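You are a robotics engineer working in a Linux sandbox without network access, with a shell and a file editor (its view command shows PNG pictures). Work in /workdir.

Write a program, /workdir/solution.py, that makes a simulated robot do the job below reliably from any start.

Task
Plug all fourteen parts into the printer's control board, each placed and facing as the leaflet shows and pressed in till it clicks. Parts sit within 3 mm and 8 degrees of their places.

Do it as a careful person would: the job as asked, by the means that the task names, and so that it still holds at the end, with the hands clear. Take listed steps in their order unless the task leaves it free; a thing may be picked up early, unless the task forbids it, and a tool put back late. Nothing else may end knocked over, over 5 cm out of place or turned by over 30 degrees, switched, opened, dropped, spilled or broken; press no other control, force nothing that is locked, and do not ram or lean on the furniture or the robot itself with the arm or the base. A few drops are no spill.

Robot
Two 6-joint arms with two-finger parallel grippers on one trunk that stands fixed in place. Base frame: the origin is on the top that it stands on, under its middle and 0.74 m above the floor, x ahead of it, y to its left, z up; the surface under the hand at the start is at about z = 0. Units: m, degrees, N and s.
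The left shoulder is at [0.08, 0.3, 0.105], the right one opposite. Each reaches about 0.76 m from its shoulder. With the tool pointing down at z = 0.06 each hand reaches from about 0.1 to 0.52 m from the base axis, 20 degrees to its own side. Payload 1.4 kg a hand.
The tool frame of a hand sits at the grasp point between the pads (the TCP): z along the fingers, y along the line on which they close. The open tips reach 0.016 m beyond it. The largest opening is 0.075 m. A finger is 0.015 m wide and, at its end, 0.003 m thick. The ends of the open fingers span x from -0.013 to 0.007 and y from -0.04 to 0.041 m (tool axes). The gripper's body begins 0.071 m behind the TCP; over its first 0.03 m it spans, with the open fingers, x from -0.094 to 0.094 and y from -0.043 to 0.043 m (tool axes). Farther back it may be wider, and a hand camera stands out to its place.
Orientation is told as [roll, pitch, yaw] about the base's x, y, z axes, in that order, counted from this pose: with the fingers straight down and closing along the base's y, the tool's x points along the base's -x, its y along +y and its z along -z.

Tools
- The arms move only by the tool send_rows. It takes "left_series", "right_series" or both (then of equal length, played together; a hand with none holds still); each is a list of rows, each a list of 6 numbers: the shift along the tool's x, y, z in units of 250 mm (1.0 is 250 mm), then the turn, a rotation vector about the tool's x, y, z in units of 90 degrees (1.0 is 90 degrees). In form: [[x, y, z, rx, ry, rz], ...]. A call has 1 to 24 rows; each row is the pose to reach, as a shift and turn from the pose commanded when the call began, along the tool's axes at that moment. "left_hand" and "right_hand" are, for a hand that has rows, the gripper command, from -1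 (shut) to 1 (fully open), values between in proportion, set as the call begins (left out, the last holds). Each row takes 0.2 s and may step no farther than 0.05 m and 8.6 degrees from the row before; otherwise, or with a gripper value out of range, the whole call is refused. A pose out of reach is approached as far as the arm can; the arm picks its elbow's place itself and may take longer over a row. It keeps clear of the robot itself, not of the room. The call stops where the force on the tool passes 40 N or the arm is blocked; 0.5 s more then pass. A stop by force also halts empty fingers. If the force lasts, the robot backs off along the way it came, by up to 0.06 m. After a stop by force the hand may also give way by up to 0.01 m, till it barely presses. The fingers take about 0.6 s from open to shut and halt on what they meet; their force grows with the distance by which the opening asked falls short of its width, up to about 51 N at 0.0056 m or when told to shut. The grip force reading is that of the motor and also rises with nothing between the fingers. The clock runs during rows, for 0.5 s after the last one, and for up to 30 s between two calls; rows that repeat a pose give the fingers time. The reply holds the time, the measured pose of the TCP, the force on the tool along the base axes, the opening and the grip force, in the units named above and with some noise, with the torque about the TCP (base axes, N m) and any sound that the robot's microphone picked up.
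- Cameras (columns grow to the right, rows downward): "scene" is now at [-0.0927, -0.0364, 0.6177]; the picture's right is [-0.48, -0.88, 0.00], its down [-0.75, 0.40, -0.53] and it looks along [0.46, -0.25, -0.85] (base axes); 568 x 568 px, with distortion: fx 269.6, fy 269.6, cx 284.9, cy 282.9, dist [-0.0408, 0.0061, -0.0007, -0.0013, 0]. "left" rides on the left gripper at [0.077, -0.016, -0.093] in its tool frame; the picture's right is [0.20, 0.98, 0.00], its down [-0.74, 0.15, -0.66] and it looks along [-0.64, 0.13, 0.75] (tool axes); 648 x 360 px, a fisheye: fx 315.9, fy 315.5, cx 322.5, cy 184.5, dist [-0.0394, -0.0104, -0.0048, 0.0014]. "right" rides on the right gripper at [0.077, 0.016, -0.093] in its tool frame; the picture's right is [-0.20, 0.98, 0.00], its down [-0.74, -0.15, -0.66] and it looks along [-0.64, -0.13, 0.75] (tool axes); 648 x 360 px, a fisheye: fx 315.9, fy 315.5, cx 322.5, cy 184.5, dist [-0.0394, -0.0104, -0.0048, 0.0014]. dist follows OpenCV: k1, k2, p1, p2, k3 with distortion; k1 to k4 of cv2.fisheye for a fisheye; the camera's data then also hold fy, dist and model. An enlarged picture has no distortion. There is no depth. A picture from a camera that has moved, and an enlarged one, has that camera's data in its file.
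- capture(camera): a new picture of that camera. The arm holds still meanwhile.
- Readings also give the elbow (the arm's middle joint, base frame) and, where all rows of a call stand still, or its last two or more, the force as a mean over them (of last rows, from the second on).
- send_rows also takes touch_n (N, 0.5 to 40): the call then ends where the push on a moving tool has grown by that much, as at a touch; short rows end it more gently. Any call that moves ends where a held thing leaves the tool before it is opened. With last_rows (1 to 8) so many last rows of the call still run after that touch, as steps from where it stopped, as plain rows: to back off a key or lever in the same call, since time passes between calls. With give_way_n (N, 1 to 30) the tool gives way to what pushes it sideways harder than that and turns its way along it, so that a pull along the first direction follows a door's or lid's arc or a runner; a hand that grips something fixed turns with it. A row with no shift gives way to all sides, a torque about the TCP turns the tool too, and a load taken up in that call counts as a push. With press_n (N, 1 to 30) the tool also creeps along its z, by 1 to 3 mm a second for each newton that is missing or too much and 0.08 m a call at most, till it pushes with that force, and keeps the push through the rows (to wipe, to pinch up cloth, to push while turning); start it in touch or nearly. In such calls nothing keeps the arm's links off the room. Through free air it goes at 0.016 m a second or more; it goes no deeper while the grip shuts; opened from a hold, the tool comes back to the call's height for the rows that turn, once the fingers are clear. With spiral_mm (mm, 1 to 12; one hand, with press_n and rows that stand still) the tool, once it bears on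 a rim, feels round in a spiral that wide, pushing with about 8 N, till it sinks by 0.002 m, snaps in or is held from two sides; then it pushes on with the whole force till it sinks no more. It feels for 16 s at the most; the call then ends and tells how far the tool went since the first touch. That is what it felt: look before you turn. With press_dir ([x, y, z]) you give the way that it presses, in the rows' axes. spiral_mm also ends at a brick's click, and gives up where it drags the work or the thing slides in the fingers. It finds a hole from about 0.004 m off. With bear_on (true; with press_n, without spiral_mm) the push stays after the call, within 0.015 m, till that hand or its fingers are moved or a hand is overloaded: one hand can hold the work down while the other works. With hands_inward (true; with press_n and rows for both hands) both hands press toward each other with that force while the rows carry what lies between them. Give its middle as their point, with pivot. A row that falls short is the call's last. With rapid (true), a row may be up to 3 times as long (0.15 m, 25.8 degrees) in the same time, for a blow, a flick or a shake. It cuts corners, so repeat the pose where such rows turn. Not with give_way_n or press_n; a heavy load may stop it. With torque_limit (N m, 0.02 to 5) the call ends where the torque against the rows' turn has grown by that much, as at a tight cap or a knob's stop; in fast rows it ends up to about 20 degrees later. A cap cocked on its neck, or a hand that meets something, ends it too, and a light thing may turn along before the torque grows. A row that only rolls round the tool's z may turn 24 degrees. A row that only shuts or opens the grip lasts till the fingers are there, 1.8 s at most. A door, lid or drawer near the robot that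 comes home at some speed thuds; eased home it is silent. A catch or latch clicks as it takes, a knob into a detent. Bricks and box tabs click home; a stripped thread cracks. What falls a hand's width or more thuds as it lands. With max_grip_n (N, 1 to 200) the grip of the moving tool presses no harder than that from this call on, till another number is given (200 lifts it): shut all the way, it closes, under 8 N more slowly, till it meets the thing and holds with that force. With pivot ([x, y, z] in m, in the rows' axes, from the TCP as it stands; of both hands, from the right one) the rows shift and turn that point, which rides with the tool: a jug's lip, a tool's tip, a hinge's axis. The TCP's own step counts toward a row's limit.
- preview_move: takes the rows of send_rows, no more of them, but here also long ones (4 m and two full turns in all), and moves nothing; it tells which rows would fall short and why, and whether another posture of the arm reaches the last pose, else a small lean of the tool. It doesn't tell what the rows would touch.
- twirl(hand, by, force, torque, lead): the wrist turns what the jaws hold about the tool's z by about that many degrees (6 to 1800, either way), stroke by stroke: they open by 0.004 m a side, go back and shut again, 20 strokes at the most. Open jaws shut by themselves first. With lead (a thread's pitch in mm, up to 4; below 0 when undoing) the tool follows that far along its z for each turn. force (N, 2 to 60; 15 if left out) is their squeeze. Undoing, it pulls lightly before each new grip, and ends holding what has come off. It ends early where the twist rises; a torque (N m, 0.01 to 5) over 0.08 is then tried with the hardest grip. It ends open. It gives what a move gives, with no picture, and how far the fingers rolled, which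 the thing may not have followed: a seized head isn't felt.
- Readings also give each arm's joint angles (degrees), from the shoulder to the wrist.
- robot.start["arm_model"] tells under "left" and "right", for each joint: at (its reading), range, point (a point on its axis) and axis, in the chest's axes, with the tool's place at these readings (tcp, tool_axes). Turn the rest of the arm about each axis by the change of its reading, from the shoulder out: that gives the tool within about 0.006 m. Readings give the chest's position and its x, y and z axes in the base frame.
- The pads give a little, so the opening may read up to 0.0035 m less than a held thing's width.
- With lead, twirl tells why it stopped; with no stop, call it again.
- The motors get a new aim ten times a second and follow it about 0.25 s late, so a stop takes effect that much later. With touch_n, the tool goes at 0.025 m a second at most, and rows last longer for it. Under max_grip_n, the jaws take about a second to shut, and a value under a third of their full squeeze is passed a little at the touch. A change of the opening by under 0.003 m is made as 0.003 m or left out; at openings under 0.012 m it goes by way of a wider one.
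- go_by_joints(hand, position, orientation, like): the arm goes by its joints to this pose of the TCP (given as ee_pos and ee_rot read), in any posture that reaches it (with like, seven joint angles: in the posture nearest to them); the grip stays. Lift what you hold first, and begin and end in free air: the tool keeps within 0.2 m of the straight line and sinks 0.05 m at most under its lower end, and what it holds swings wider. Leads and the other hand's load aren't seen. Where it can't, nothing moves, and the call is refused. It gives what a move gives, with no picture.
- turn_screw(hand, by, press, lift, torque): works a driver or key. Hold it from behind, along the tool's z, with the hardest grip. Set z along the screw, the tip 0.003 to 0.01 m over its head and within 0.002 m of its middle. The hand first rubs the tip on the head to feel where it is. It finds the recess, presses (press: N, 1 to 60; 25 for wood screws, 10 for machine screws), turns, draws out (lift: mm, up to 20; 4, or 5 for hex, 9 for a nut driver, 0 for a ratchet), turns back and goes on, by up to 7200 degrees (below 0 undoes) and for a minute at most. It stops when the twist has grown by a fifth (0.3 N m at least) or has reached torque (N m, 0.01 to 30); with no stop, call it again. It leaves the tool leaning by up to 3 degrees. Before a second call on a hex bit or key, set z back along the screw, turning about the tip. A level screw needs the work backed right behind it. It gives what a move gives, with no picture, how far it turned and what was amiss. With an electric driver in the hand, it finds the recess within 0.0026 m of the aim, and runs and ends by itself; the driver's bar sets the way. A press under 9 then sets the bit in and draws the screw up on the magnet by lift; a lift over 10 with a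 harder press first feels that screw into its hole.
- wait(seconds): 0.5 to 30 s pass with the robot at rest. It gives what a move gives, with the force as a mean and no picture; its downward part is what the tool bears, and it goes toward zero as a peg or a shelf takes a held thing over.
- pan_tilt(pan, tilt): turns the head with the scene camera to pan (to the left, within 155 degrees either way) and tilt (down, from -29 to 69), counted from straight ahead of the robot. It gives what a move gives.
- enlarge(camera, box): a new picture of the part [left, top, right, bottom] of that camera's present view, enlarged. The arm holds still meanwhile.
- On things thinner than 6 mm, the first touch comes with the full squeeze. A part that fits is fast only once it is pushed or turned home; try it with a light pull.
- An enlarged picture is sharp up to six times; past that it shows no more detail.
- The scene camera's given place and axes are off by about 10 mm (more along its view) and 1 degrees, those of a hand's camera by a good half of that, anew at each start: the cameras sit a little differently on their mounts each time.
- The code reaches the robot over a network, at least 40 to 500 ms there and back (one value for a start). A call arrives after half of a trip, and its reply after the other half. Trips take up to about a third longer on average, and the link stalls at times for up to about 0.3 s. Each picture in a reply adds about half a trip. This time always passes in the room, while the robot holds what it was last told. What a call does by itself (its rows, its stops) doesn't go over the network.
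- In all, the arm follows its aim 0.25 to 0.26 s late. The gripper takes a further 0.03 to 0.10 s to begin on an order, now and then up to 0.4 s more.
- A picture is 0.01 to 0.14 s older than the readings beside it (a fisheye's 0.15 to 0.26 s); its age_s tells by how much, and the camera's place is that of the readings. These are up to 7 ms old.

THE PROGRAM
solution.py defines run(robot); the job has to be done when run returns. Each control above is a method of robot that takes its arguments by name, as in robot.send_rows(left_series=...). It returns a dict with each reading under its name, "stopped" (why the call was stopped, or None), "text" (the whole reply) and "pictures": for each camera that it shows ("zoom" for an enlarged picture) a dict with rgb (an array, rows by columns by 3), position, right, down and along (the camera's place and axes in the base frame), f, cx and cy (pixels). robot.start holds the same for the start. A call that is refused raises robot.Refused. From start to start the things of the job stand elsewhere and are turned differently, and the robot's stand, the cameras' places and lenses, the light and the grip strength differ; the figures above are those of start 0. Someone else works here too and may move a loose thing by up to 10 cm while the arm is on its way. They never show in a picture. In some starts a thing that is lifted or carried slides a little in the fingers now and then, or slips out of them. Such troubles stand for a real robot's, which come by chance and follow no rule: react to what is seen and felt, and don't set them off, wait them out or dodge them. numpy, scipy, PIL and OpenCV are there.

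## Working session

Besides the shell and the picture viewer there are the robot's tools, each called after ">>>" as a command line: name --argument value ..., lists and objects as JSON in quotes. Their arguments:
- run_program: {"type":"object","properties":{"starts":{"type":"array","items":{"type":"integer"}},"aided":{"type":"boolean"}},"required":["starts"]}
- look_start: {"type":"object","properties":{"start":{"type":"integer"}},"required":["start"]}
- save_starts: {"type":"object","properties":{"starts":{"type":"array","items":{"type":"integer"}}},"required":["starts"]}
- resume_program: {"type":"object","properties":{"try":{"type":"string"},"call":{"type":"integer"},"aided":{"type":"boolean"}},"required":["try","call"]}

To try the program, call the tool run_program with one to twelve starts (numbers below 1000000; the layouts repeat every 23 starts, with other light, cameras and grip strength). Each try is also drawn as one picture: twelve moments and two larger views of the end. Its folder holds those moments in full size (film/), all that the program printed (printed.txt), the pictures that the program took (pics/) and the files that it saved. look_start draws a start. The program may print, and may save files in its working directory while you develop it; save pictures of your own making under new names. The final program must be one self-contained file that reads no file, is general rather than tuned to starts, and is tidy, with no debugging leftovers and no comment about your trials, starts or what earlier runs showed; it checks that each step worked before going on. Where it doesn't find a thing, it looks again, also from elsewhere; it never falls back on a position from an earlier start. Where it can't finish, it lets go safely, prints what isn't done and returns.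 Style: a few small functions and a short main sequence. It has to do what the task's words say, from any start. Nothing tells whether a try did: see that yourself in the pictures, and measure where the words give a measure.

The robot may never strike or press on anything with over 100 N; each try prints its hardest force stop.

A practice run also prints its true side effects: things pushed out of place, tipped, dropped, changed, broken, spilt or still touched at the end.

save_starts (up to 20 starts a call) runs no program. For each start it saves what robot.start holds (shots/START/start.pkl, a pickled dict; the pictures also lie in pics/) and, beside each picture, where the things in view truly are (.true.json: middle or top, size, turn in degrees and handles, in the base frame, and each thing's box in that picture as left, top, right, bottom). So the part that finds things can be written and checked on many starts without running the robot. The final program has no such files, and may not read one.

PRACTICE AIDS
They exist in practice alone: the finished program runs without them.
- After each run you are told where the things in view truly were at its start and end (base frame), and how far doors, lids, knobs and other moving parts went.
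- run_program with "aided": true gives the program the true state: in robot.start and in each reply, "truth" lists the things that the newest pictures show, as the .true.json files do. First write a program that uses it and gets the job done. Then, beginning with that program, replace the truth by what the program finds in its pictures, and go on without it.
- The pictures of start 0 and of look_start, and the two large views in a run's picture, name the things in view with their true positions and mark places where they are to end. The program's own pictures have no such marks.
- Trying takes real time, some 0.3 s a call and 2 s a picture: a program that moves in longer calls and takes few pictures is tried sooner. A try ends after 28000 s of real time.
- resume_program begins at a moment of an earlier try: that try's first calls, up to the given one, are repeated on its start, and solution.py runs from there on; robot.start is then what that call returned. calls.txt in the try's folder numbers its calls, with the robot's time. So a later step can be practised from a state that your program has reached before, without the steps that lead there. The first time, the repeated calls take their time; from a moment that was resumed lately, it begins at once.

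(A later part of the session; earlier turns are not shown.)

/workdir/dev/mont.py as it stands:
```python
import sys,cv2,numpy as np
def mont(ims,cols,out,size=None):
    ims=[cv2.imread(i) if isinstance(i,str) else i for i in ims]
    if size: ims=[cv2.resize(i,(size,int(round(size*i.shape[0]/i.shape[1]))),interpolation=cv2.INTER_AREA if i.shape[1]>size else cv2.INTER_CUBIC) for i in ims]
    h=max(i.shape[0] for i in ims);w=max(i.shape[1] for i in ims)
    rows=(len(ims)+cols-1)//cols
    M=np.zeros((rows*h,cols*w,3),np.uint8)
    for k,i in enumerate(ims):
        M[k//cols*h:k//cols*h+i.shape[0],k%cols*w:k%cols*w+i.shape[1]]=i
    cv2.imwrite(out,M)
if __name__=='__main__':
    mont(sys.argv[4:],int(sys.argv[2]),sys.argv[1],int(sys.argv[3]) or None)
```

View /tmp/a.png

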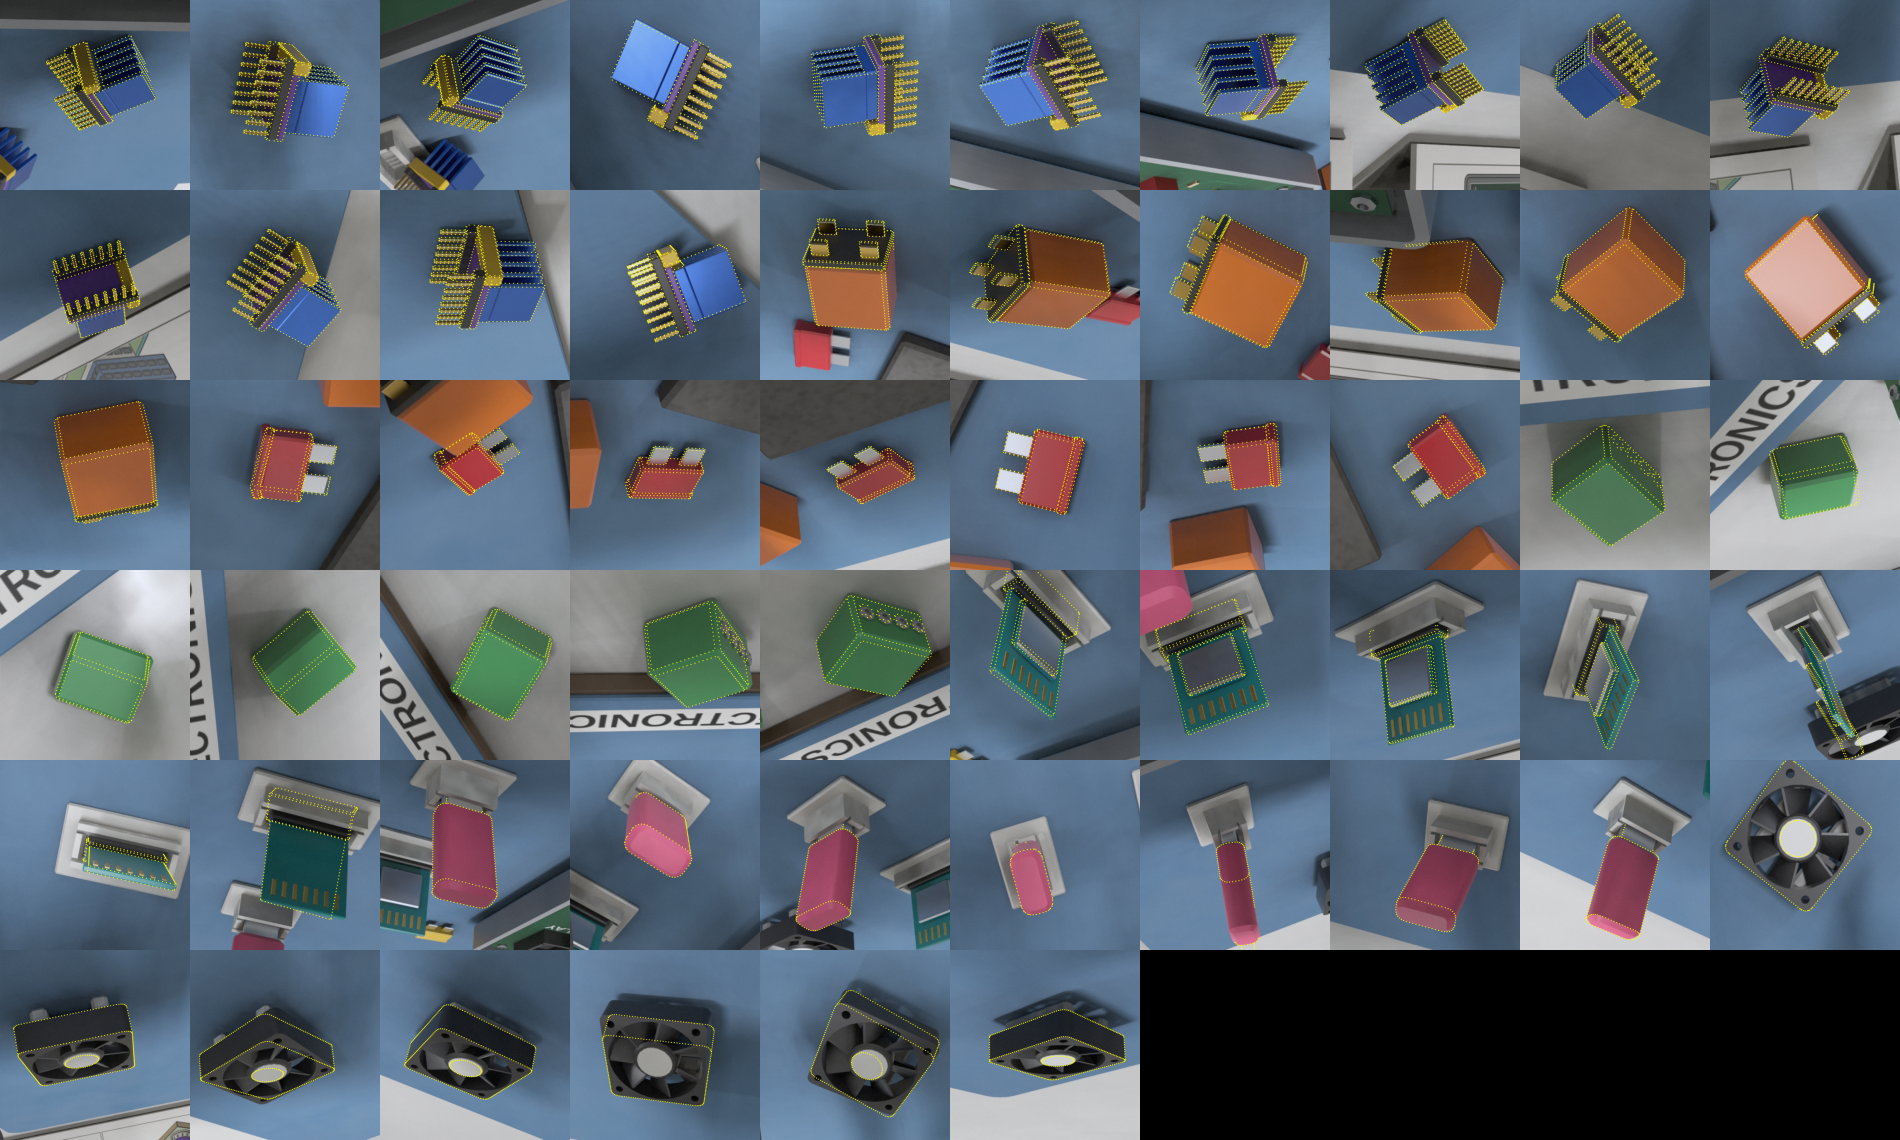

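```bash
cd /workdir; ls -la . src dev runs; cat src/a_geometry.py
```

```text
.:
total 44
drwxr-xr-x  8 agent agent 4096 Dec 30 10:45 .
drwxr-xr-x 22 root  root  4096 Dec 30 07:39 ..
drwxr-xr-x  2 agent agent 4096 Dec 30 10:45 dev
drwxr-xr-x  2 agent agent 4096 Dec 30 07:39 pics
drwxr-xr-x 12 agent agent 4096 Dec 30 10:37 runs
drwxr-xr-x 22 agent agent 4096 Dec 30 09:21 shots
-rw-r--r--  1 agent agent 7278 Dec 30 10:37 solution.py
drwxr-xr-x  2 agent agent 4096 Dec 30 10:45 src
drwxr-xr-x  3 agent agent 4096 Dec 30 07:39 start0

dev:
total 76608
drwxr-xr-x 2 agent agent     4096 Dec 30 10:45 .
drwxr-xr-x 8 agent agent     4096 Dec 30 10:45 ..
-rw-r--r-- 1 agent agent      386 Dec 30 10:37 a4.py
-rw-r--r-- 1 agent agent     4864 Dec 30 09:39 base.py
-rw-r--r-- 1 agent agent     5313 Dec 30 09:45 board.pkl
-rw-r--r-- 1 agent agent    34362 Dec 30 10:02 c008.pkl
-rw-r--r-- 1 agent agent    15489 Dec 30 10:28 c008b.pkl
-rw-r--r-- 1 agent agent     1006 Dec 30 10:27 col1.py
-rw-r--r-- 1 agent agent     1158 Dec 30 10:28 col2.py
-rw-r--r-- 1 agent agent     1571 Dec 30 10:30 col3.py
-rw-r--r-- 1 agent agent  7349533 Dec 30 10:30 cols.pkl
-rw-r--r-- 1 agent agent     1454 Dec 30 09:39 e1.py
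-rw-r--r-- 1 agent agent     2596 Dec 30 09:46 e2.py
-rw-r--r-- 1 agent agent     1408 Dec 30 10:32 e3.py
-rw-r--r-- 1 agent agent      902 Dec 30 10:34 e4.py
-rw-r--r-- 1 agent agent     1512 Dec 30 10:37 e5.py
-rw-r--r-- 1 agent agent     1646 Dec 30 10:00 fing0.py
-rw-r--r-- 1 agent agent     1675 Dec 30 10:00 fing1.py
-rw-r--r-- 1 agent agent     1150 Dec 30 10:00 finger.pkl
-rw-r--r-- 1 agent agent     2167 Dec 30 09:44 fitboard.py
-rw-r--r-- 1 agent agent     2942 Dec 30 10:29 fitparts.py
-rw-r--r-- 1 agent agent     4538 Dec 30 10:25 fitworld.py
-rw-r--r-- 1 agent agent     8328 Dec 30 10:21 geo.py
-rw-r--r-- 1 agent agent      941 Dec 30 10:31 k1.py
-rw-r--r-- 1 agent agent      492 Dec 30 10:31 k2.py
-rw-r--r-- 1 agent agent     2039 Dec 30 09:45 kerr.py
-rw-r--r-- 1 agent agent     1759 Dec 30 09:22 kin.py
-rw-r--r-- 1 agent agent      902 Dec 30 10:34 kin2.py
-rw-r--r-- 1 agent agent     1644 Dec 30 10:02 kmodel.py
-rw-r--r-- 1 agent agent      817 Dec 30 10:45 lib.py
-rw-r--r-- 1 agent agent      658 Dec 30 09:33 mont.py
-rw-r--r-- 1 agent agent 70608426 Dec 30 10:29 parts.pkl
-rw-r--r-- 1 agent agent     2813 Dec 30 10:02 parts0.py
-rw-r--r-- 1 agent agent      667 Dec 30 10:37 pl.py
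-rw-r--r-- 1 agent agent     3994 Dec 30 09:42 sfm.pkl
-rw-r--r-- 1 agent agent     3419 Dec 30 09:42 sfm.py
-rw-r--r-- 1 agent agent     3962 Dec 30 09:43 sfm2.pkl
-rw-r--r-- 1 agent agent     1463 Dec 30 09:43 sfm2.py
-rw-r--r-- 1 agent agent      378 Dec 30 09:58 show.py
-rw-r--r-- 1 agent agent     9194 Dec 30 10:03 t1.pkl
-rw-r--r-- 1 agent agent      907 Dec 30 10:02 t1.py
-rw-r--r-- 1 agent agent     1065 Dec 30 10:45 t2.py
-rw-r--r-- 1 agent agent      297 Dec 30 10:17 v1.py
-rw-r--r-- 1 agent agent      371 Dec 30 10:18 v2.py
-rw-r--r-- 1 agent agent      386 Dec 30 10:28 v3.py
-rw-r--r-- 1 agent agent     7431 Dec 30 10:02 vis.py
-rw-r--r-- 1 agent agent    70230 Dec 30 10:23 world.pkl
-rw-r--r-- 1 agent agent     3393 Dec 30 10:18 world0.py
-rw-r--r-- 1 agent agent    65994 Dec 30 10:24 world1.pkl
-rw-r--r-- 1 agent agent    70156 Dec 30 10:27 world2.pkl

runs:
total 48
drwxr-xr-x 12 agent agent 4096 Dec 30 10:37 .
drwxr-xr-x  8 agent agent 4096 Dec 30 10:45 ..
drwxr-xr-x  3 agent agent 4096 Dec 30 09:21 002_start1
drwxr-xr-x  4 agent agent 4096 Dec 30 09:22 003_start0
drwxr-xr-x  4 agent agent 4096 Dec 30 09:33 004_start0
drwxr-xr-x  4 agent agent 4096 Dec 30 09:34 005_start0
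drwxr-xr-x  4 agent agent 4096 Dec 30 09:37 006_start0
drwxr-xr-x  4 agent agent 4096 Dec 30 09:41 007_start0
drwxr-xr-x  4 agent agent 4096 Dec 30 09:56 008_start0
drwxr-xr-x  4 agent agent 4096 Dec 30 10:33 009_start0
drwxr-xr-x  4 agent agent 4096 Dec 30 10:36 010_start0
drwxr-xr-x  4 agent agent 4096 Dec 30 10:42 011_start0

src:
total 36
drwxr-xr-x 2 agent agent  4096 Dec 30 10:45 .
drwxr-xr-x 8 agent agent  4096 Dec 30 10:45 ..
-rw-r--r-- 1 agent agent 13306 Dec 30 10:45 a_geometry.py
-rw-r--r-- 1 agent agent 11892 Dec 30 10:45 b_vision.py
"""Plug the fourteen parts into the printer's control board.

Lengths are in mm. The world frame lies on the table under the middle of the board's case,
with x away from the robot. A part's frame lies under its middle, with its front toward -y.
"""
from functools import cache
from itertools import product

import cv2
import numpy as np
from scipy.optimize import least_squares
from scipy.spatial import ConvexHull


# ---------------------------------------------------------------- geometry

SIGNS = np.array(list(product((-1, 1), repeat=3)))
CORNERS = list(product((-1, 1), repeat=2))
UP = np.array([0, 0, 1.0])
DOWN = np.diag([-1.0, 1.0, -1.0])
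norm = np.linalg.norm


def unit(v):
    return v / (norm(v, axis=-1, keepdims=True) + 1e-12)


def pose(R=np.eye(3), p=(0, 0, 0)):
    T = np.eye(4)
    T[:3, :3], T[:3, 3] = R, p
    return T


def shift(p):
    return pose(p=p)


def inv(T):
    return pose(T[:3, :3].T, -T[:3, :3].T @ T[:3, 3])


def place(T, points):
    return points @ T[:3, :3].T + T[:3, 3]


def turn(vector):
    return cv2.Rodrigues(np.array(vector, float))[0]


def spin(axis, degrees):
    return turn(np.eye(3)[axis] * np.radians(degrees))


def turn_of(T):
    return cv2.Rodrigues(np.array(T[:3, :3]))[0].ravel()


def angle(A, B):
    return np.degrees(np.arccos(np.clip(((A[:3, :3] * B[:3, :3]).sum() - 1) / 2, -1, 1)))


def nudge(x, about=np.zeros(3)):
    """The pose that turns by x[3:] about a point and shifts by x[:3]."""
    R = turn(x[3:])
    return pose(R, about - R @ about + x[:3])


def offset(T, about=np.zeros(3)):
    """The inverse of nudge."""
    return np.r_[place(T, about) - about, turn_of(T)]


def facing(z):
    x = unit(np.cross([0, 1, 0] if abs(unit(z)[1]) < 0.95 else [1, 0, 0], z))
    return np.stack([x, np.cross(unit(z), x), unit(z)], 1)


def grid(*axes):
    return np.stack(np.meshgrid(*axes, indexing="ij"), -1).reshape(-1, len(axes)).astype(float)


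# ---------------------------------------------------------------- colours

# The streak that each colour makes in (log red/green, log blue/green), and its width.
HUES = dict(
    mat=((-0.26, 0.21), (-0.33, 0.28), 0.035), grey=((0, 0.01), (-0.01, -0.05), 0.05),
    pcb=((-0.22, -0.11), (-0.55, -0.3), 0.045), green=((-0.45, -0.35), (-0.95, -0.72), 0.05),
    blue=((-0.3, 0.48), (-0.7, 0.95), 0.12), purple=((0.2, 0.5), (0.6, 1.1), 0.13),
    yellow=((0.08, -0.38), (0.3, -1.9), 0.08), orange=((0.45, -0.15), (0.8, -1.15), 0.1),
    red=((0.75, 0.02), (1.5, 0.2), 0.11), pink=((0.6, 0.24), (1.05, 0.42), 0.07),
    teal=((-0.5, 0.05), (-1.6, 0.03), 0.07))
COLOURS = list(HUES) + ["black", "white", "steel", "gold", "air"]
CODE = {name: k for k, name in enumerate(COLOURS)}


def chroma(rgb):
    logs = np.log(rgb + 6)
    return np.stack([logs[..., 0] - logs[..., 1], logs[..., 2] - logs[..., 1]], -1)


@cache
def colour_table():
    cells = grid(np.arange(-2, 2, 0.025), np.arange(-2, 2, 0.025), np.arange(1, 17) ** 2)
    ab, top = cells[:, :2] + 0.0125, cells[:, 2]
    odds = []
    for first, last, width in HUES.values():
        along = np.subtract(last, first)
        near = first + np.clip((ab - first) @ along / (along @ along), 0, 1)[:, None] * along
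        var = width ** 2 + (2 / (top + 6)) ** 2
        odds.append((1 + ((ab - near) ** 2).sum(1) / var / 5) ** -3.5 / var ** 0.5 / (var ** 0.5 + norm(along) / 4))
    p = dict(zip(HUES, odds / np.sum(odds, 0)))
    grey, dark = p["grey"], np.clip((40 - top) / 20, 0, 1)
    p.update(black=np.maximum(dark, grey * np.clip((160 - top) / 60, 0, 1)), grey=np.maximum(grey, dark),
             white=grey * np.clip((top - 25) / 40, 0, 1), steel=np.maximum(grey, 0.25),
             gold=np.maximum(p["yellow"], 0.4 * np.maximum(grey, dark)),
             air=np.maximum(dark, p["mat"] + p["pcb"] + grey))
    return np.stack([p[name] for name in COLOURS], -1).astype(np.float32).reshape(160, 160, 16, -1)


def likeness(rgb):
    """How well, from 0 to 1, each pixel goes with each of COLOURS."""
    ab = np.clip(chroma(rgb) * 40 + 80, 0, 159).astype(int)
    level = np.clip(np.sqrt(rgb.max(-1)) - 0.5, 0, 15).astype(int)
    return colour_table()[ab[..., 0], ab[..., 1], level]


def white_balance(rgb):
    """The gains that make the room, which is mostly grey, neutral."""
    pixels = cv2.GaussianBlur(rgb.astype(np.float32), (0, 0), 1.5).reshape(-1, 3)
    ab = chroma(pixels[(pixels.max(1) > 50) & (pixels.max(1) < 245)])
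    grey = np.array([0.03, -0.06])
    for reach in (0.2, 0.2, 0.12, 0.08, 0.05):
        grey = np.median(ab[norm(ab - grey, axis=1) < reach], 0)
    return np.exp([-grey[0], 0, -grey[1]]).astype(np.float32)


# ---------------------------------------------------------------- shapes

class Shape:
    """Coloured convex solids, with points along their edges."""

    def __init__(self, solids, step=1.0):
        planes, points, along = [], [], []
        for _, v in solids:
            faces = ConvexHull(v).equations
            faces = faces[np.unique(faces.round(5) + 0.0, axis=0, return_index=True)[1]]
            planes.append(faces)
            on = (abs(v @ faces[:, :3].T + faces[:, 3]) < 1e-4).astype(int)
            for i, j in zip(*np.nonzero(np.triu(on @ on.T >= 2, 1))):
                length = norm(v[j] - v[i])
                n = round(length / (step if length < 100 else 2 * step))
                points += [v[i] + (v[j] - v[i]) * (k + 0.5) / n for k in range(n)]
                along += [(v[j] - v[i]) / length] * n
        most = np.arange(max(map(len, planes)))
        self.planes = np.array([p[most % len(p)] for p in planes], np.float32)
        self.points, self.along = np.array(points), np.array(along)
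        self.colour = np.array([CODE[c] for c, _ in solids] + [CODE["air"]])
        self.bounds = np.array([(v.min(0), v.max(0)) for _, v in solids])
        self.size = self.bounds[:, 1].max(0) - self.bounds[:, 0].min(0)
        self.centre = self.bounds[:, 0].min(0) + self.size / 2
        self.radius = norm(self.size) / 2

    def cast(self, eye, rays):
        """The colour, distance and normal of what each ray meets first."""
        middle = self.bounds.mean(1) - eye
        ball = (np.diff(self.bounds, axis=1)[:, 0] ** 2).sum(1) / 4
        r, k = np.nonzero((middle ** 2).sum(1) - (rays @ middle.T) ** 2 < ball)
        slope = np.einsum("ijk,ik->ij", self.planes[k, :, :3], rays[r].astype(np.float32)) + 1e-12
        t = -(self.planes[..., :3] @ eye.astype(np.float32) + self.planes[..., 3])[k] / slope
        entry = np.where(slope < 0, t, -np.inf)
        near = entry.max(1)
        hit = np.nonzero((near > 0) & (near <= np.where(slope > 0, t, np.inf).min(1)))[0]
        hit = hit[np.argsort(-near[hit])]
        solid, far, normal = np.full(len(rays), -1), np.full(len(rays), np.inf), np.zeros((len(rays), 3))
        solid[r[hit]], far[r[hit]] = k[hit], near[hit]
        normal[r[hit]] = self.planes[k[hit], entry[hit].argmax(1), :3]
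        return self.colour[solid], far, normal


def block(colour, x, y, z0, z1, sx, sy, bevel=0):
    half = np.array([sx, sy, z1 - z0]) / 2
    insets = bevel * (1 - np.eye(3)) if bevel else [0]
    return colour, np.vstack([SIGNS * (half - inset) for inset in insets]) + (x, y, (z0 + z1) / 2)


def rounded(colour, x, y, z0, z1, sx, sy, r):
    return colour, np.array([(x + a * (sx / 2 - r + r * np.cos(t)), y + b * (sy / 2 - r + r * np.sin(t)), z)
                             for a, b in CORNERS for t in np.radians([0, 30, 60, 90]) for z in (z0, z1)])


def disc(colour, x, y, z0, z1, r, n=12):
    return colour, np.array([(x + r * np.cos(t), y + r * np.sin(t), z)
                             for t in np.arange(n) * 2 * np.pi / n for z in (z0, z1)])


def wall(colour, x, y, z0, z1, axis, inner, length):
    """A socket's wall with its lead-in; inner is the signed place of its inner face."""
    profile = [(0, z0), (2.4, z0), (2.4, z1), (1.2, z1), (0, z1 - 2)]
    v = np.array([(inner + np.sign(inner) * a, b, z) for a, z in profile for b in (-length / 2, length / 2)])
    return colour, v[:, [axis, 1 - axis, 2]] + (x, y, 0)


def socket(colour, x, y, z0, z1, sx, sy, front=None):
    a, b = sx / 2 + 0.5, sy / 2 + 0.5
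    return [wall(front or colour, x, y, z0, z1, 0, -a, 2 * b + 4.8), wall(colour, x, y, z0, z1, 0, a, 2 * b + 4.8),
            wall(colour, x, y, z0, z1, 1, -b, 2 * a), wall(colour, x, y, z0, z1, 1, b, 2 * a),
            block("grey", x, y, z0, z0 + 0.3, 2 * a, 2 * b)]


class Kind(Shape):
    """A kind of part: its shape, its own colour, its symmetry and how deep it plugs in."""

    def __init__(self, name, mark, folds, depth, solids):
        super().__init__(solids)
        self.name, self.mark, self.depth = name, CODE[mark], depth
        self.turns = [pose(spin(2, 360 * k / folds)) for k in range(folds)]
        self.colours = np.unique(self.colour[:-1])


def fuse(colour):
    return Kind(colour + " fuse", colour, 2, 7, [
        block(colour, 0, 0, 6.4, 17, 18.6, 4.9, 0.6), block(colour, 0, 0, 16.4, 18.9, 19.2, 5.5, 0.6),
        *[block("steel", x, 0, 0, 6.4, 5.3, 0.7) for x in (-4.7, 4.7)]])


DRIVER = Kind("stepper driver", "blue", 1, 6, [
    block("purple", 0, 0, 8.5, 10.1, 14.8, 20.3), block("yellow", 0, -8.65, 8.5, 12.5, 14.8, 3.1, 0.3),
    block("blue", 0, 1.1, 10.1, 13.1, 13.8, 13.7),
    *[block("blue", 3.1 * k, 1.1, 12.8, 24, 1.1, 13.7) for k in range(-2, 3)],
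    *[block("black", x, 0, 6, 8.5, 2.2, 20.3) for x in (-6.35, 6.35)],
    *[block("gold", x, 2.54 * (k - 3.5), 0, 6, 0.7, 0.7) for x in (-6.35, 6.35) for k in range(8)]])
RELAY = Kind("heater relay", "orange", 2, 7, [
    block("orange", 0, 0, 6, 30, 15.5, 22.8, 1), block("black", 0, 0, 4.8, 7, 16, 23, 0.3),
    *[block("gold", 4.9 * a, 7 * b, 0, 4.8, 0.6, 4.9) for a, b in CORNERS]])
FUSES = [fuse(colour) for colour in ("red", "blue", "yellow")]
FAN = Kind("board fan", "black", 4, 5.5, [
    rounded("black", 0, 0, 0, 10, 40, 40, 3), disc("white", 0, 0, 5, 10.2, 6.5, 16)])
TERMINAL = Kind("terminal block", "green", 1, 7, [
    block("green", 0, 0, 0, 18, 22, 14, 1),
    *[disc("steel", 5.08 * (k - 1.5), -1.5, 17, 18.8, 1.9, 8) for k in range(4)],
    *[block("black", 5.08 * (k - 1.5), -7, 7, 11, 3.2, 0.3) for k in range(4)]])
CARD = Kind("wireless card", "teal", 1, 7, [
    block("black", 0, 0, 0, 8, 24, 5.8, 0.4), block("teal", 0, 1, 8, 34, 22, 1.6),
    block("steel", 0, -0.9, 10, 24, 16, 2.2, 0.5)])
STICK = Kind("firmware stick", "pink", 2, 10, [
    rounded("pink", 0, 0, 12, 42, 18, 9, 3), block("steel", 0, 0, 0, 12, 12, 4.5)])

MAT, PCB = 8, 23.5
# The leaflet's steps in their order: the part, and its place on the board.
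STEPS = [(kind, pose(spin(2, -90), (x, y, PCB + z))) for kind, x, y, z in [
    *[(DRIVER, 42, 76 - 30 * k, 0) for k in range(5)], (RELAY, 42, -81, 0),
    *[(kind, -3, 78 - 36 * k, 0) for k, kind in enumerate(FUSES)], (FAN, -3, -56, 9.4),
    (TERMINAL, -47, 72, 0), (TERMINAL, -47, 26, 0), (CARD, -47, -22, 0), (STICK, -47, -72, 0)]]


def bench_solids():
    """The mat with the case, the empty board, the foam strip and the holders."""
    solids = [rounded("mat", 40, 0, 6.5, MAT, 279.6, 659.6, 11), block("pcb", 0, 0, PCB - 1.6, PCB, 136, 200),
              block("grey", 0, 0, MAT, 11, 147, 211), block("grey", 75.3, 211, MAT, 13, 40, 200),
              block("grey", -3, -56, PCB, PCB + 1.7, 19.3, 19.3)]
    for s in (-1, 1):
        solids += [block("grey", 74.5 * s, 0, MAT, PCB + 3, 3.2, 204),
                   block("grey", 0, 106.5 * s, MAT, PCB + 3, 140, 3.2)]
    plugs = {DRIVER: ("black", 20.3, 15), RELAY: ("black", 23, 16), TERMINAL: ("green", 14, 22),
             CARD: ("black", 5.8, 24), STICK: ("steel", 4.5, 12),
             **{kind: (COLOURS[kind.mark], 5.4, 19) for kind in FUSES}}
    for kind, seat in STEPS:
        if kind is not FAN:
            colour, sx, sy = plugs[kind]
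            solids += socket(colour, *seat[:2, 3], PCB, PCB + kind.depth, sx, sy, "yellow" if kind is DRIVER else None)
    solids += [disc("steel", 63, 61 - 30 * k, PCB, PCB + 5.4, 3.1) for k in range(5)]
    for a, b in CORNERS:
        solids += [block("white", -3 + 17.9 * a, -56 + 17.9 * b, PCB, PCB + 9.4, 9.8, 9.8),
                   wall("white", -3, -56 + 17.4 * b, PCB + 9.4, PCB + 14.9, 0, 20.5 * a, 10.9),
                   wall("white", -3 + 17.4 * a, -56, PCB + 9.4, PCB + 14.9, 1, 20.5 * b, 10.9)]
    for x, y, top, sx, sy in [*[(15, 170 + 45 * k, 17, 5.6, 19.4) for k in range(3)],
                              (10, -170, 16.5, 6.2, 24.2), (-45, -170, 19.3, 4.7, 12.2)]:
        solids += socket("white", x, y, 9.6, top, sx, sy) + [block("white", x, y, MAT, 9.6, sx + 15.8, sy + 15.8)]
    return solids + [block("white", 10 + x, -255, MAT, 15, 5, 30) for x in (-12, 12)]


BENCH = Shape(bench_solids(), 3)
# A finger's sections: z, near x, far x, the set-back of its inner face, its thickness.
FINGER = np.array([(15.7, 5.3, -5.6, 0, 2.8), (4.1, 5.3, -15.9, 0, 5), (-11.5, 5.8, -29, 0.8, 7.7),
                   (-35.3, 6.4, -50.1, 2.3, 17.5), (-55.6, 9.3, -71.7, 3.8, 24)])


@cache
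def fingers(opening):
    rings = [[[(x, side * (opening / 2 + y), z) for x in (near, far) for y in (inner, outer)]
              for z, near, far, inner, outer in FINGER] for side in (-1, 1)]
    return Shape([("black", np.vstack(ring[k:k + 2])) for ring in rings for k in range(4)], 1.5)
```

```bash
cd /workdir; cat src/b_vision.py; cat dev/lib.py
```

```text
# ---------------------------------------------------------------- pictures

class Picture:
    """A picture, its camera's pose in the world, and the known shapes that it may show."""

    def __init__(self, data, gains, camera=None, things=()):
        self.rgb = cv2.GaussianBlur(data["rgb"].astype(np.float32), (0, 0), 0.7) * gains
        self.size = np.array(self.rgb.shape[1::-1])
        self.f = np.array([data["f"], data.get("fy", data["f"])])
        self.middle = np.array([data["cx"], data["cy"]])
        self.dist, self.fisheye = data.get("dist"), data.get("model") == "fisheye"
        u, _, vt = np.linalg.svd(np.array([data["right"], data["down"], data["along"]]).T)
        self.told = pose(u @ vt, np.array(data["position"]) * 1000)
        self.camera, self.things = self.told if camera is None else camera, list(things)

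    def project(self, points, camera=None):
        X = place(inv(self.camera if camera is None else camera), points)
        xy, k = X[..., :2], self.dist
        if self.fisheye:
            t = np.arctan2(norm(xy, axis=-1, keepdims=True), X[..., 2:])
            xy = unit(xy) * t * np.polyval([*k[3::-1], 1], np.minimum(t * t, 1.7))
        else:
            xy = xy / np.maximum(X[..., 2:], 1e-3)
            if k is not None:
                r2 = np.minimum((xy * xy).sum(-1, keepdims=True), 4)
                xy = xy * (1 + r2 * (k[0] + r2 * k[1]) + 2 * (xy @ [k[3], k[2]])[..., None]) + r2 * [k[3], k[2]]
        return xy * self.f + self.middle

    def holds(self, uv):
        """Which pixels lie in the picture, and in a fisheye's bright circle."""
        inside = ((uv > 2) & (uv < self.size - 3)).all(-1)
        return inside & (norm((uv - self.middle) / self.f, axis=-1) < 0.95) if self.fisheye else inside

    def read(self, uv):
        flat = uv.reshape(-1, uv.shape[-2], 2).astype(np.float32)
        rgb = cv2.remap(self.rgb, flat, None, cv2.INTER_LINEAR, borderMode=cv2.BORDER_REPLICATE)
        return rgb.reshape(uv.shape[:-1] + (3,))

    def behind(self, points):
        """The known colour along the ray through each point, and the distance of what can hide a part."""
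        eye = self.camera[:3, 3]
        rays, colour = unit(points - eye), np.full(len(points), CODE["grey"])
        depth, cover = np.full((2, len(points)), np.inf)
        for shape, T in self.things:
            c, far, _ = shape.cast(place(inv(T), eye), rays @ T[:3, :3])
            colour, depth = np.where(far < depth, c, colour), np.minimum(far, depth)
            cover = np.where(np.isin(c, (CODE["mat"], CODE["pcb"])), cover, np.minimum(far, cover))
        return colour, cover

    def box(self, points):
        uv = self.project(points)
        return [round(v) for v in (*np.clip(uv.min(0), 0, self.size - 40), *np.clip(uv.max(0), 40, self.size))]


def outline(picture, shape, T):
    """The shape's edge points that show, with the way across each edge and the colours to both sides."""
    eye = place(inv(T), picture.camera[:3, 3])
    k = np.nonzero(picture.holds(picture.project(place(T, shape.points))))[0]
    ray = shape.points[k] - eye
    across, far = unit(np.cross(shape.along[k], ray)), norm(ray, axis=1)
    (ca, da, na), (cb, db, nb) = (shape.cast(eye, unit(ray + s * across)) for s in (0.15, -0.15))
    ok = (abs(np.minimum(da, db) - far) < 0.9) & ((ca != cb) | ((na * nb).sum(1) < 0.8))
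    k, across, far, ca, cb = k[ok], across[ok], far[ok], ca[ok], cb[ok]
    for s in (-0.4, 0.4):
        ok = picture.behind(place(T, shape.points[k] + s * across))[1] > far - 0.5
        k, across, far, ca, cb = k[ok], across[ok], far[ok], ca[ok], cb[ok]
    return k, across, ca, cb


def edge_terms(picture, shape, T, edges, reach):
    """Look up to reach mm across each edge for it: the normal equations of the pose, and the share found."""
    k, across, ca, cb = edges
    pins = (ca == CODE["gold"]) | (cb == CODE["gold"])
    pixel = norm(place(T, shape.centre) - picture.camera[:3, 3]) / picture.f[0]
    use = (ca != cb) & ~pins if reach > 0.7 or pixel > 0.4 else np.ones(len(k), bool)
    if use.sum() < 5:
        return np.zeros((6, 6)), np.zeros(6), 0
    P, across, along, ca, cb = shape.points[k[use]], across[use], shape.along[k[use]], ca[use], cb[use]
    uv = picture.project(place(T, P))
    G = np.stack([picture.project(place(T, P + e)) - uv for e in np.eye(3) / 100], -1) * 100
    t = unit((G @ along[..., None])[..., 0])
    n = t[:, ::-1] * [1, -1]
    scale = ((G @ across[..., None])[..., 0] * n).sum(1)
    n, scale = n * np.sign(scale)[:, None], abs(scale) + 1e-6
    span = np.maximum(reach * scale, 1.8)[:, None]
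    step = np.maximum(span / 10, 0.7)
    at = np.arange(-13, 14) * step
    line = sum(picture.read((uv + t * step * s)[:, None] + n[:, None] * at[..., None]) for s in (-1, 0, 1)) / 3
    jump = norm(line[:, 3:-1] - line[:, 1:-3], axis=2) / (line[:, 3:-1] + line[:, 1:-3] + 40).mean(2)
    like, rows, at = likeness(line), np.arange(len(P)), at[:, 3:-3]
    a, b = like[rows, :, ca], like[rows, :, cb]
    a, b = np.where((ca == CODE["air"])[:, None], np.maximum(a, 1 - b), a), np.where(
        (cb == CODE["air"])[:, None], np.maximum(b, 1 - a), b)
    fits = (np.maximum(a[:, 5:-1], a[:, 6:]) + 0.03) * (np.maximum(b[:, 1:-5], b[:, :-6]) + 0.03)
    peaks = (jump[:, 1:-1] >= jump[:, 2:]) & (jump[:, 1:-1] > jump[:, :-2]) & (abs(at) <= span + 0.1)
    score = np.sqrt(jump[:, 1:-1]) * peaks * fits * np.exp(-1.4 * (at / span) ** 2)
    j = score.argmax(1)
    g0, g1, g2 = jump[rows, j], jump[rows, j + 1], jump[rows, j + 2]
    found = np.minimum(g1 / 0.15, 1) * np.minimum(fits[rows, j] * 2, 1) * (score[rows, j] > 0)
    miss = (at[rows, j] + step[:, 0] * np.clip((g0 - g2) / np.minimum(g0 - 2 * g1 + g2, -1e-6), -1, 1) / 2) / scale
    found /= 1 + (miss / np.maximum(0.5 / scale, 0.3 * reach)) ** 2
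    J = np.einsum("ij,ijk->ik", n, G) / scale[:, None]
    J = np.hstack([J, np.cross(P - shape.centre, J)])
    w = found / np.maximum(0.4 + reach / 2, 1.5 / scale) ** 2
    return J.T @ (J * w[:, None]), J.T @ (w * miss), found.mean()


def fit(pictures, shape, T, reaches, doubt=(4, 30)):
    """Fit a pose to the edges; doubt is that of T, in mm and degrees. Returns pose, information and match."""
    start, prior = T, np.diag(np.repeat([doubt[0], np.radians(doubt[1])], 3) ** -2.0)
    for reach in reaches:
        edges = [outline(p, shape, T) for p in pictures]
        for _ in range(3):
            A, b, match = map(sum, zip(*[edge_terms(p, shape, T, e, reach) for p, e in zip(pictures, edges)]))
            pull = prior @ offset(inv(T) @ start, shape.centre)
            T = T @ nudge(1.2 * np.linalg.solve(A + 2 * prior, b + pull), shape.centre)
    return T, A, match / len(pictures)


def evidence(picture, kind, centre, n, cell):
    """On a grid that faces the camera: how much more each pixel goes with the part than with what lies behind."""
    axes = facing(centre - picture.camera[:3, 3])
    side = (np.arange(n) - (n - 1) / 2) * cell
    points = centre + grid(side, side)[:, ::-1] @ axes[:, :2].T
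    uv = picture.project(points)
    like = likeness(picture.read(uv.reshape(n, n, 2))).reshape(n * n, -1)
    colour, cover = picture.behind(points)
    other = np.maximum(like[np.arange(n * n), colour], 0.3 * like[:, -1])
    odds = np.log(like[:, kind.colours] + 0.03) - np.log(other[:, None] + 0.06)
    return axes, points, odds * picture.holds(uv)[:, None], cover


def rate(pictures, kind, T):
    """The evidence for the part at this pose and the area that shows of it, in mm2 a picture."""
    total, cell = np.zeros(2), kind.radius / 32
    for picture in pictures:
        _, points, odds, cover = evidence(picture, kind, place(T, kind.centre), 66, cell)
        eye = picture.camera[:3, 3]
        colour, far, _ = kind.cast(place(inv(T), eye), unit(points - eye) @ T[:3, :3])
        shows = (colour[:, None] == kind.colours) & (far < cover + 0.5)[:, None]
        total += (odds * shows).sum(), shows.sum()
    return total * cell ** 2 / len(pictures)


CELLS = 24


@cache
def templates(kind):
    """The part's colours as seen from all round."""
    k = np.arange(300) + 0.5
    z, a = 1 - k / 150, k * np.pi * (3 - 5 ** 0.5)
    views = np.array([facing(d) for d in np.stack([np.cos(a) * np.sqrt(1 - z * z), np.sin(a) * np.sqrt(1 - z * z), z], 1)])
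    side = (np.arange(2 * CELLS) - CELLS + 0.5) * kind.radius / CELLS
    rays = unit(grid([200], side, side)[:, ::-1])
    masks = [kind.cast(kind.centre - 200 * view[:, 2], rays @ view.T)[0][:, None] == kind.colours for view in views]
    return views, np.reshape(masks, (300, CELLS, 2, CELLS, 2, -1)).mean((2, 4), np.float32).reshape(300, -1)


def guesses(picture, kind, centre, within, count):
    """The poses near a point whose templates go best with the picture."""
    views, masks = templates(kind)
    cell = 2 * kind.radius / CELLS
    slack = int(np.ceil(within / cell))
    n = CELLS + 2 * slack
    wide = int(n * 1.42) + 2
    axes, _, odds, cover = evidence(picture, kind, centre, 2 * wide, cell / 2)
    odds *= (cover > norm(centre - picture.camera[:3, 3]) - 5)[:, None]
    odds = odds.reshape(wide, 2, wide, 2, -1).mean((1, 3), np.float32)
    cells = grid(range(n), range(n))[:, ::-1].reshape(n, n, 2) - (n - 1) / 2
    scores = []
    for roll in range(0, 360, 10):
        uv = (cells @ spin(2, roll)[:2, :2].T + (wide - 1) / 2).astype(np.float32)
        windows = np.lib.stride_tricks.sliding_window_view(cv2.remap(odds, uv, None, 1), (CELLS, CELLS), (0, 1))
        scores.append(windows.transpose(0, 1, 3, 4, 2).reshape(-1, masks.shape[1]) @ masks.T)
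    scores, poses = np.array(scores), []
    for k in np.argsort(-scores.max(1).ravel())[:1500]:
        roll, view = divmod(k, len(views))
        rolled = axes @ spin(2, 10 * roll)
        R = rolled @ views[view].T
        if all(angle(R, T @ y) > 30 for T in poses for y in kind.turns):
            down, right = divmod(scores[roll, :, view].argmax(), 2 * slack + 1)
            poses.append(pose(R, centre + rolled[:, :2] @ [right - slack, down - slack] * cell - R @ kind.centre))
            if len(poses) == count:
                break
    return poses


def best_poses(pictures, kind, poses):
    """Fit each pose; the results as (evidence, area, pose), the best first."""
    rough = [fit(pictures, kind, T, (2.5, 1.5))[0] for T in poses]
    rough.sort(key=lambda T: -rate(pictures, kind, T)[0])
    fine = [fit(pictures, kind, T, (1.2, 0.6, 0.4))[0] for T in rough[:4]]
    return sorted([(*rate(pictures, kind, T), T) for T in fine], key=lambda result: -result[0])


def slide_bench(picture, steps):
    """Correct the camera's pose by sliding and turning the mat's and the board's colours over the picture."""
    points = grid(np.arange(-125, 210, 14), np.arange(-355, 360, 14), [MAT])
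    points[(abs(points[:, :2]) < (76, 108)).all(1), 2] = PCB
    colour = BENCH.cast(np.array([0, 0, 3000.0]), unit(points - (0, 0, 3000)))[0]
    mat, board = np.where(colour == CODE["mat"], 1, -1), np.where(colour == CODE["pcb"], 2, -1)
    like = cv2.GaussianBlur(likeness(picture.rgb)[..., [CODE["mat"], CODE["pcb"]]], (0, 0), 2)

    def score(camera):
        uv = picture.project(points, camera)
        ok = picture.holds(uv)
        seen = like[uv[ok, 1].astype(int), uv[ok, 0].astype(int)]
        return seen[:, 0] @ mat[ok] + seen[:, 1] @ board[ok]

    for step in steps:
        moves = grid(*[np.arange(-3, 4)] * 2, np.arange(-2, 3)) * step
        picture.camera = max((pose(spin(2, a / 5), (x, y, 0)) @ picture.camera for x, y, a in moves), key=score)


def register(pictures, reaches, doubt):
    """Correct the pose of the pictures' camera by the bench's edges. Returns information and match."""
    T, information, match = fit(pictures, BENCH, np.eye(4), reaches, doubt)
    for picture in pictures:
        picture.camera = inv(T) @ picture.camera
    return information, match
import os,glob,pickle,time,json
os.environ['OMP_NUM_THREADS']='1';os.environ['OPENBLAS_NUM_THREADS']='1'
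exec(compile(''.join(open(f).read() for f in sorted(glob.glob('/workdir/src/[a-y]_*.py'))),'/tmp/all.py','exec'))
open('/tmp/all.py','w').write(''.join(open(f).read() for f in sorted(glob.glob('/workdir/src/[a-y]_*.py'))))
from mont import mont
np.set_printoptions(precision=2,suppress=True,linewidth=180)
def draw(p,things,scale=1,col=(0,255,255),gamma=.75):
    im=cv2.resize((255*np.clip(p.rgb[...,::-1]/255,0,1)**gamma).astype(np.uint8),None,fx=scale,fy=scale,interpolation=cv2.INTER_CUBIC)
    for shape,T in things:
        for u,v in (p.project(place(T,shape.points[outline(p,shape,T)[0]]))+.5)*scale-.5: cv2.circle(im,(int(u*16),int(v*16)),int(16*max(.6,len(im)/450)),col,-1,cv2.LINE_AA,4)
    return im
```

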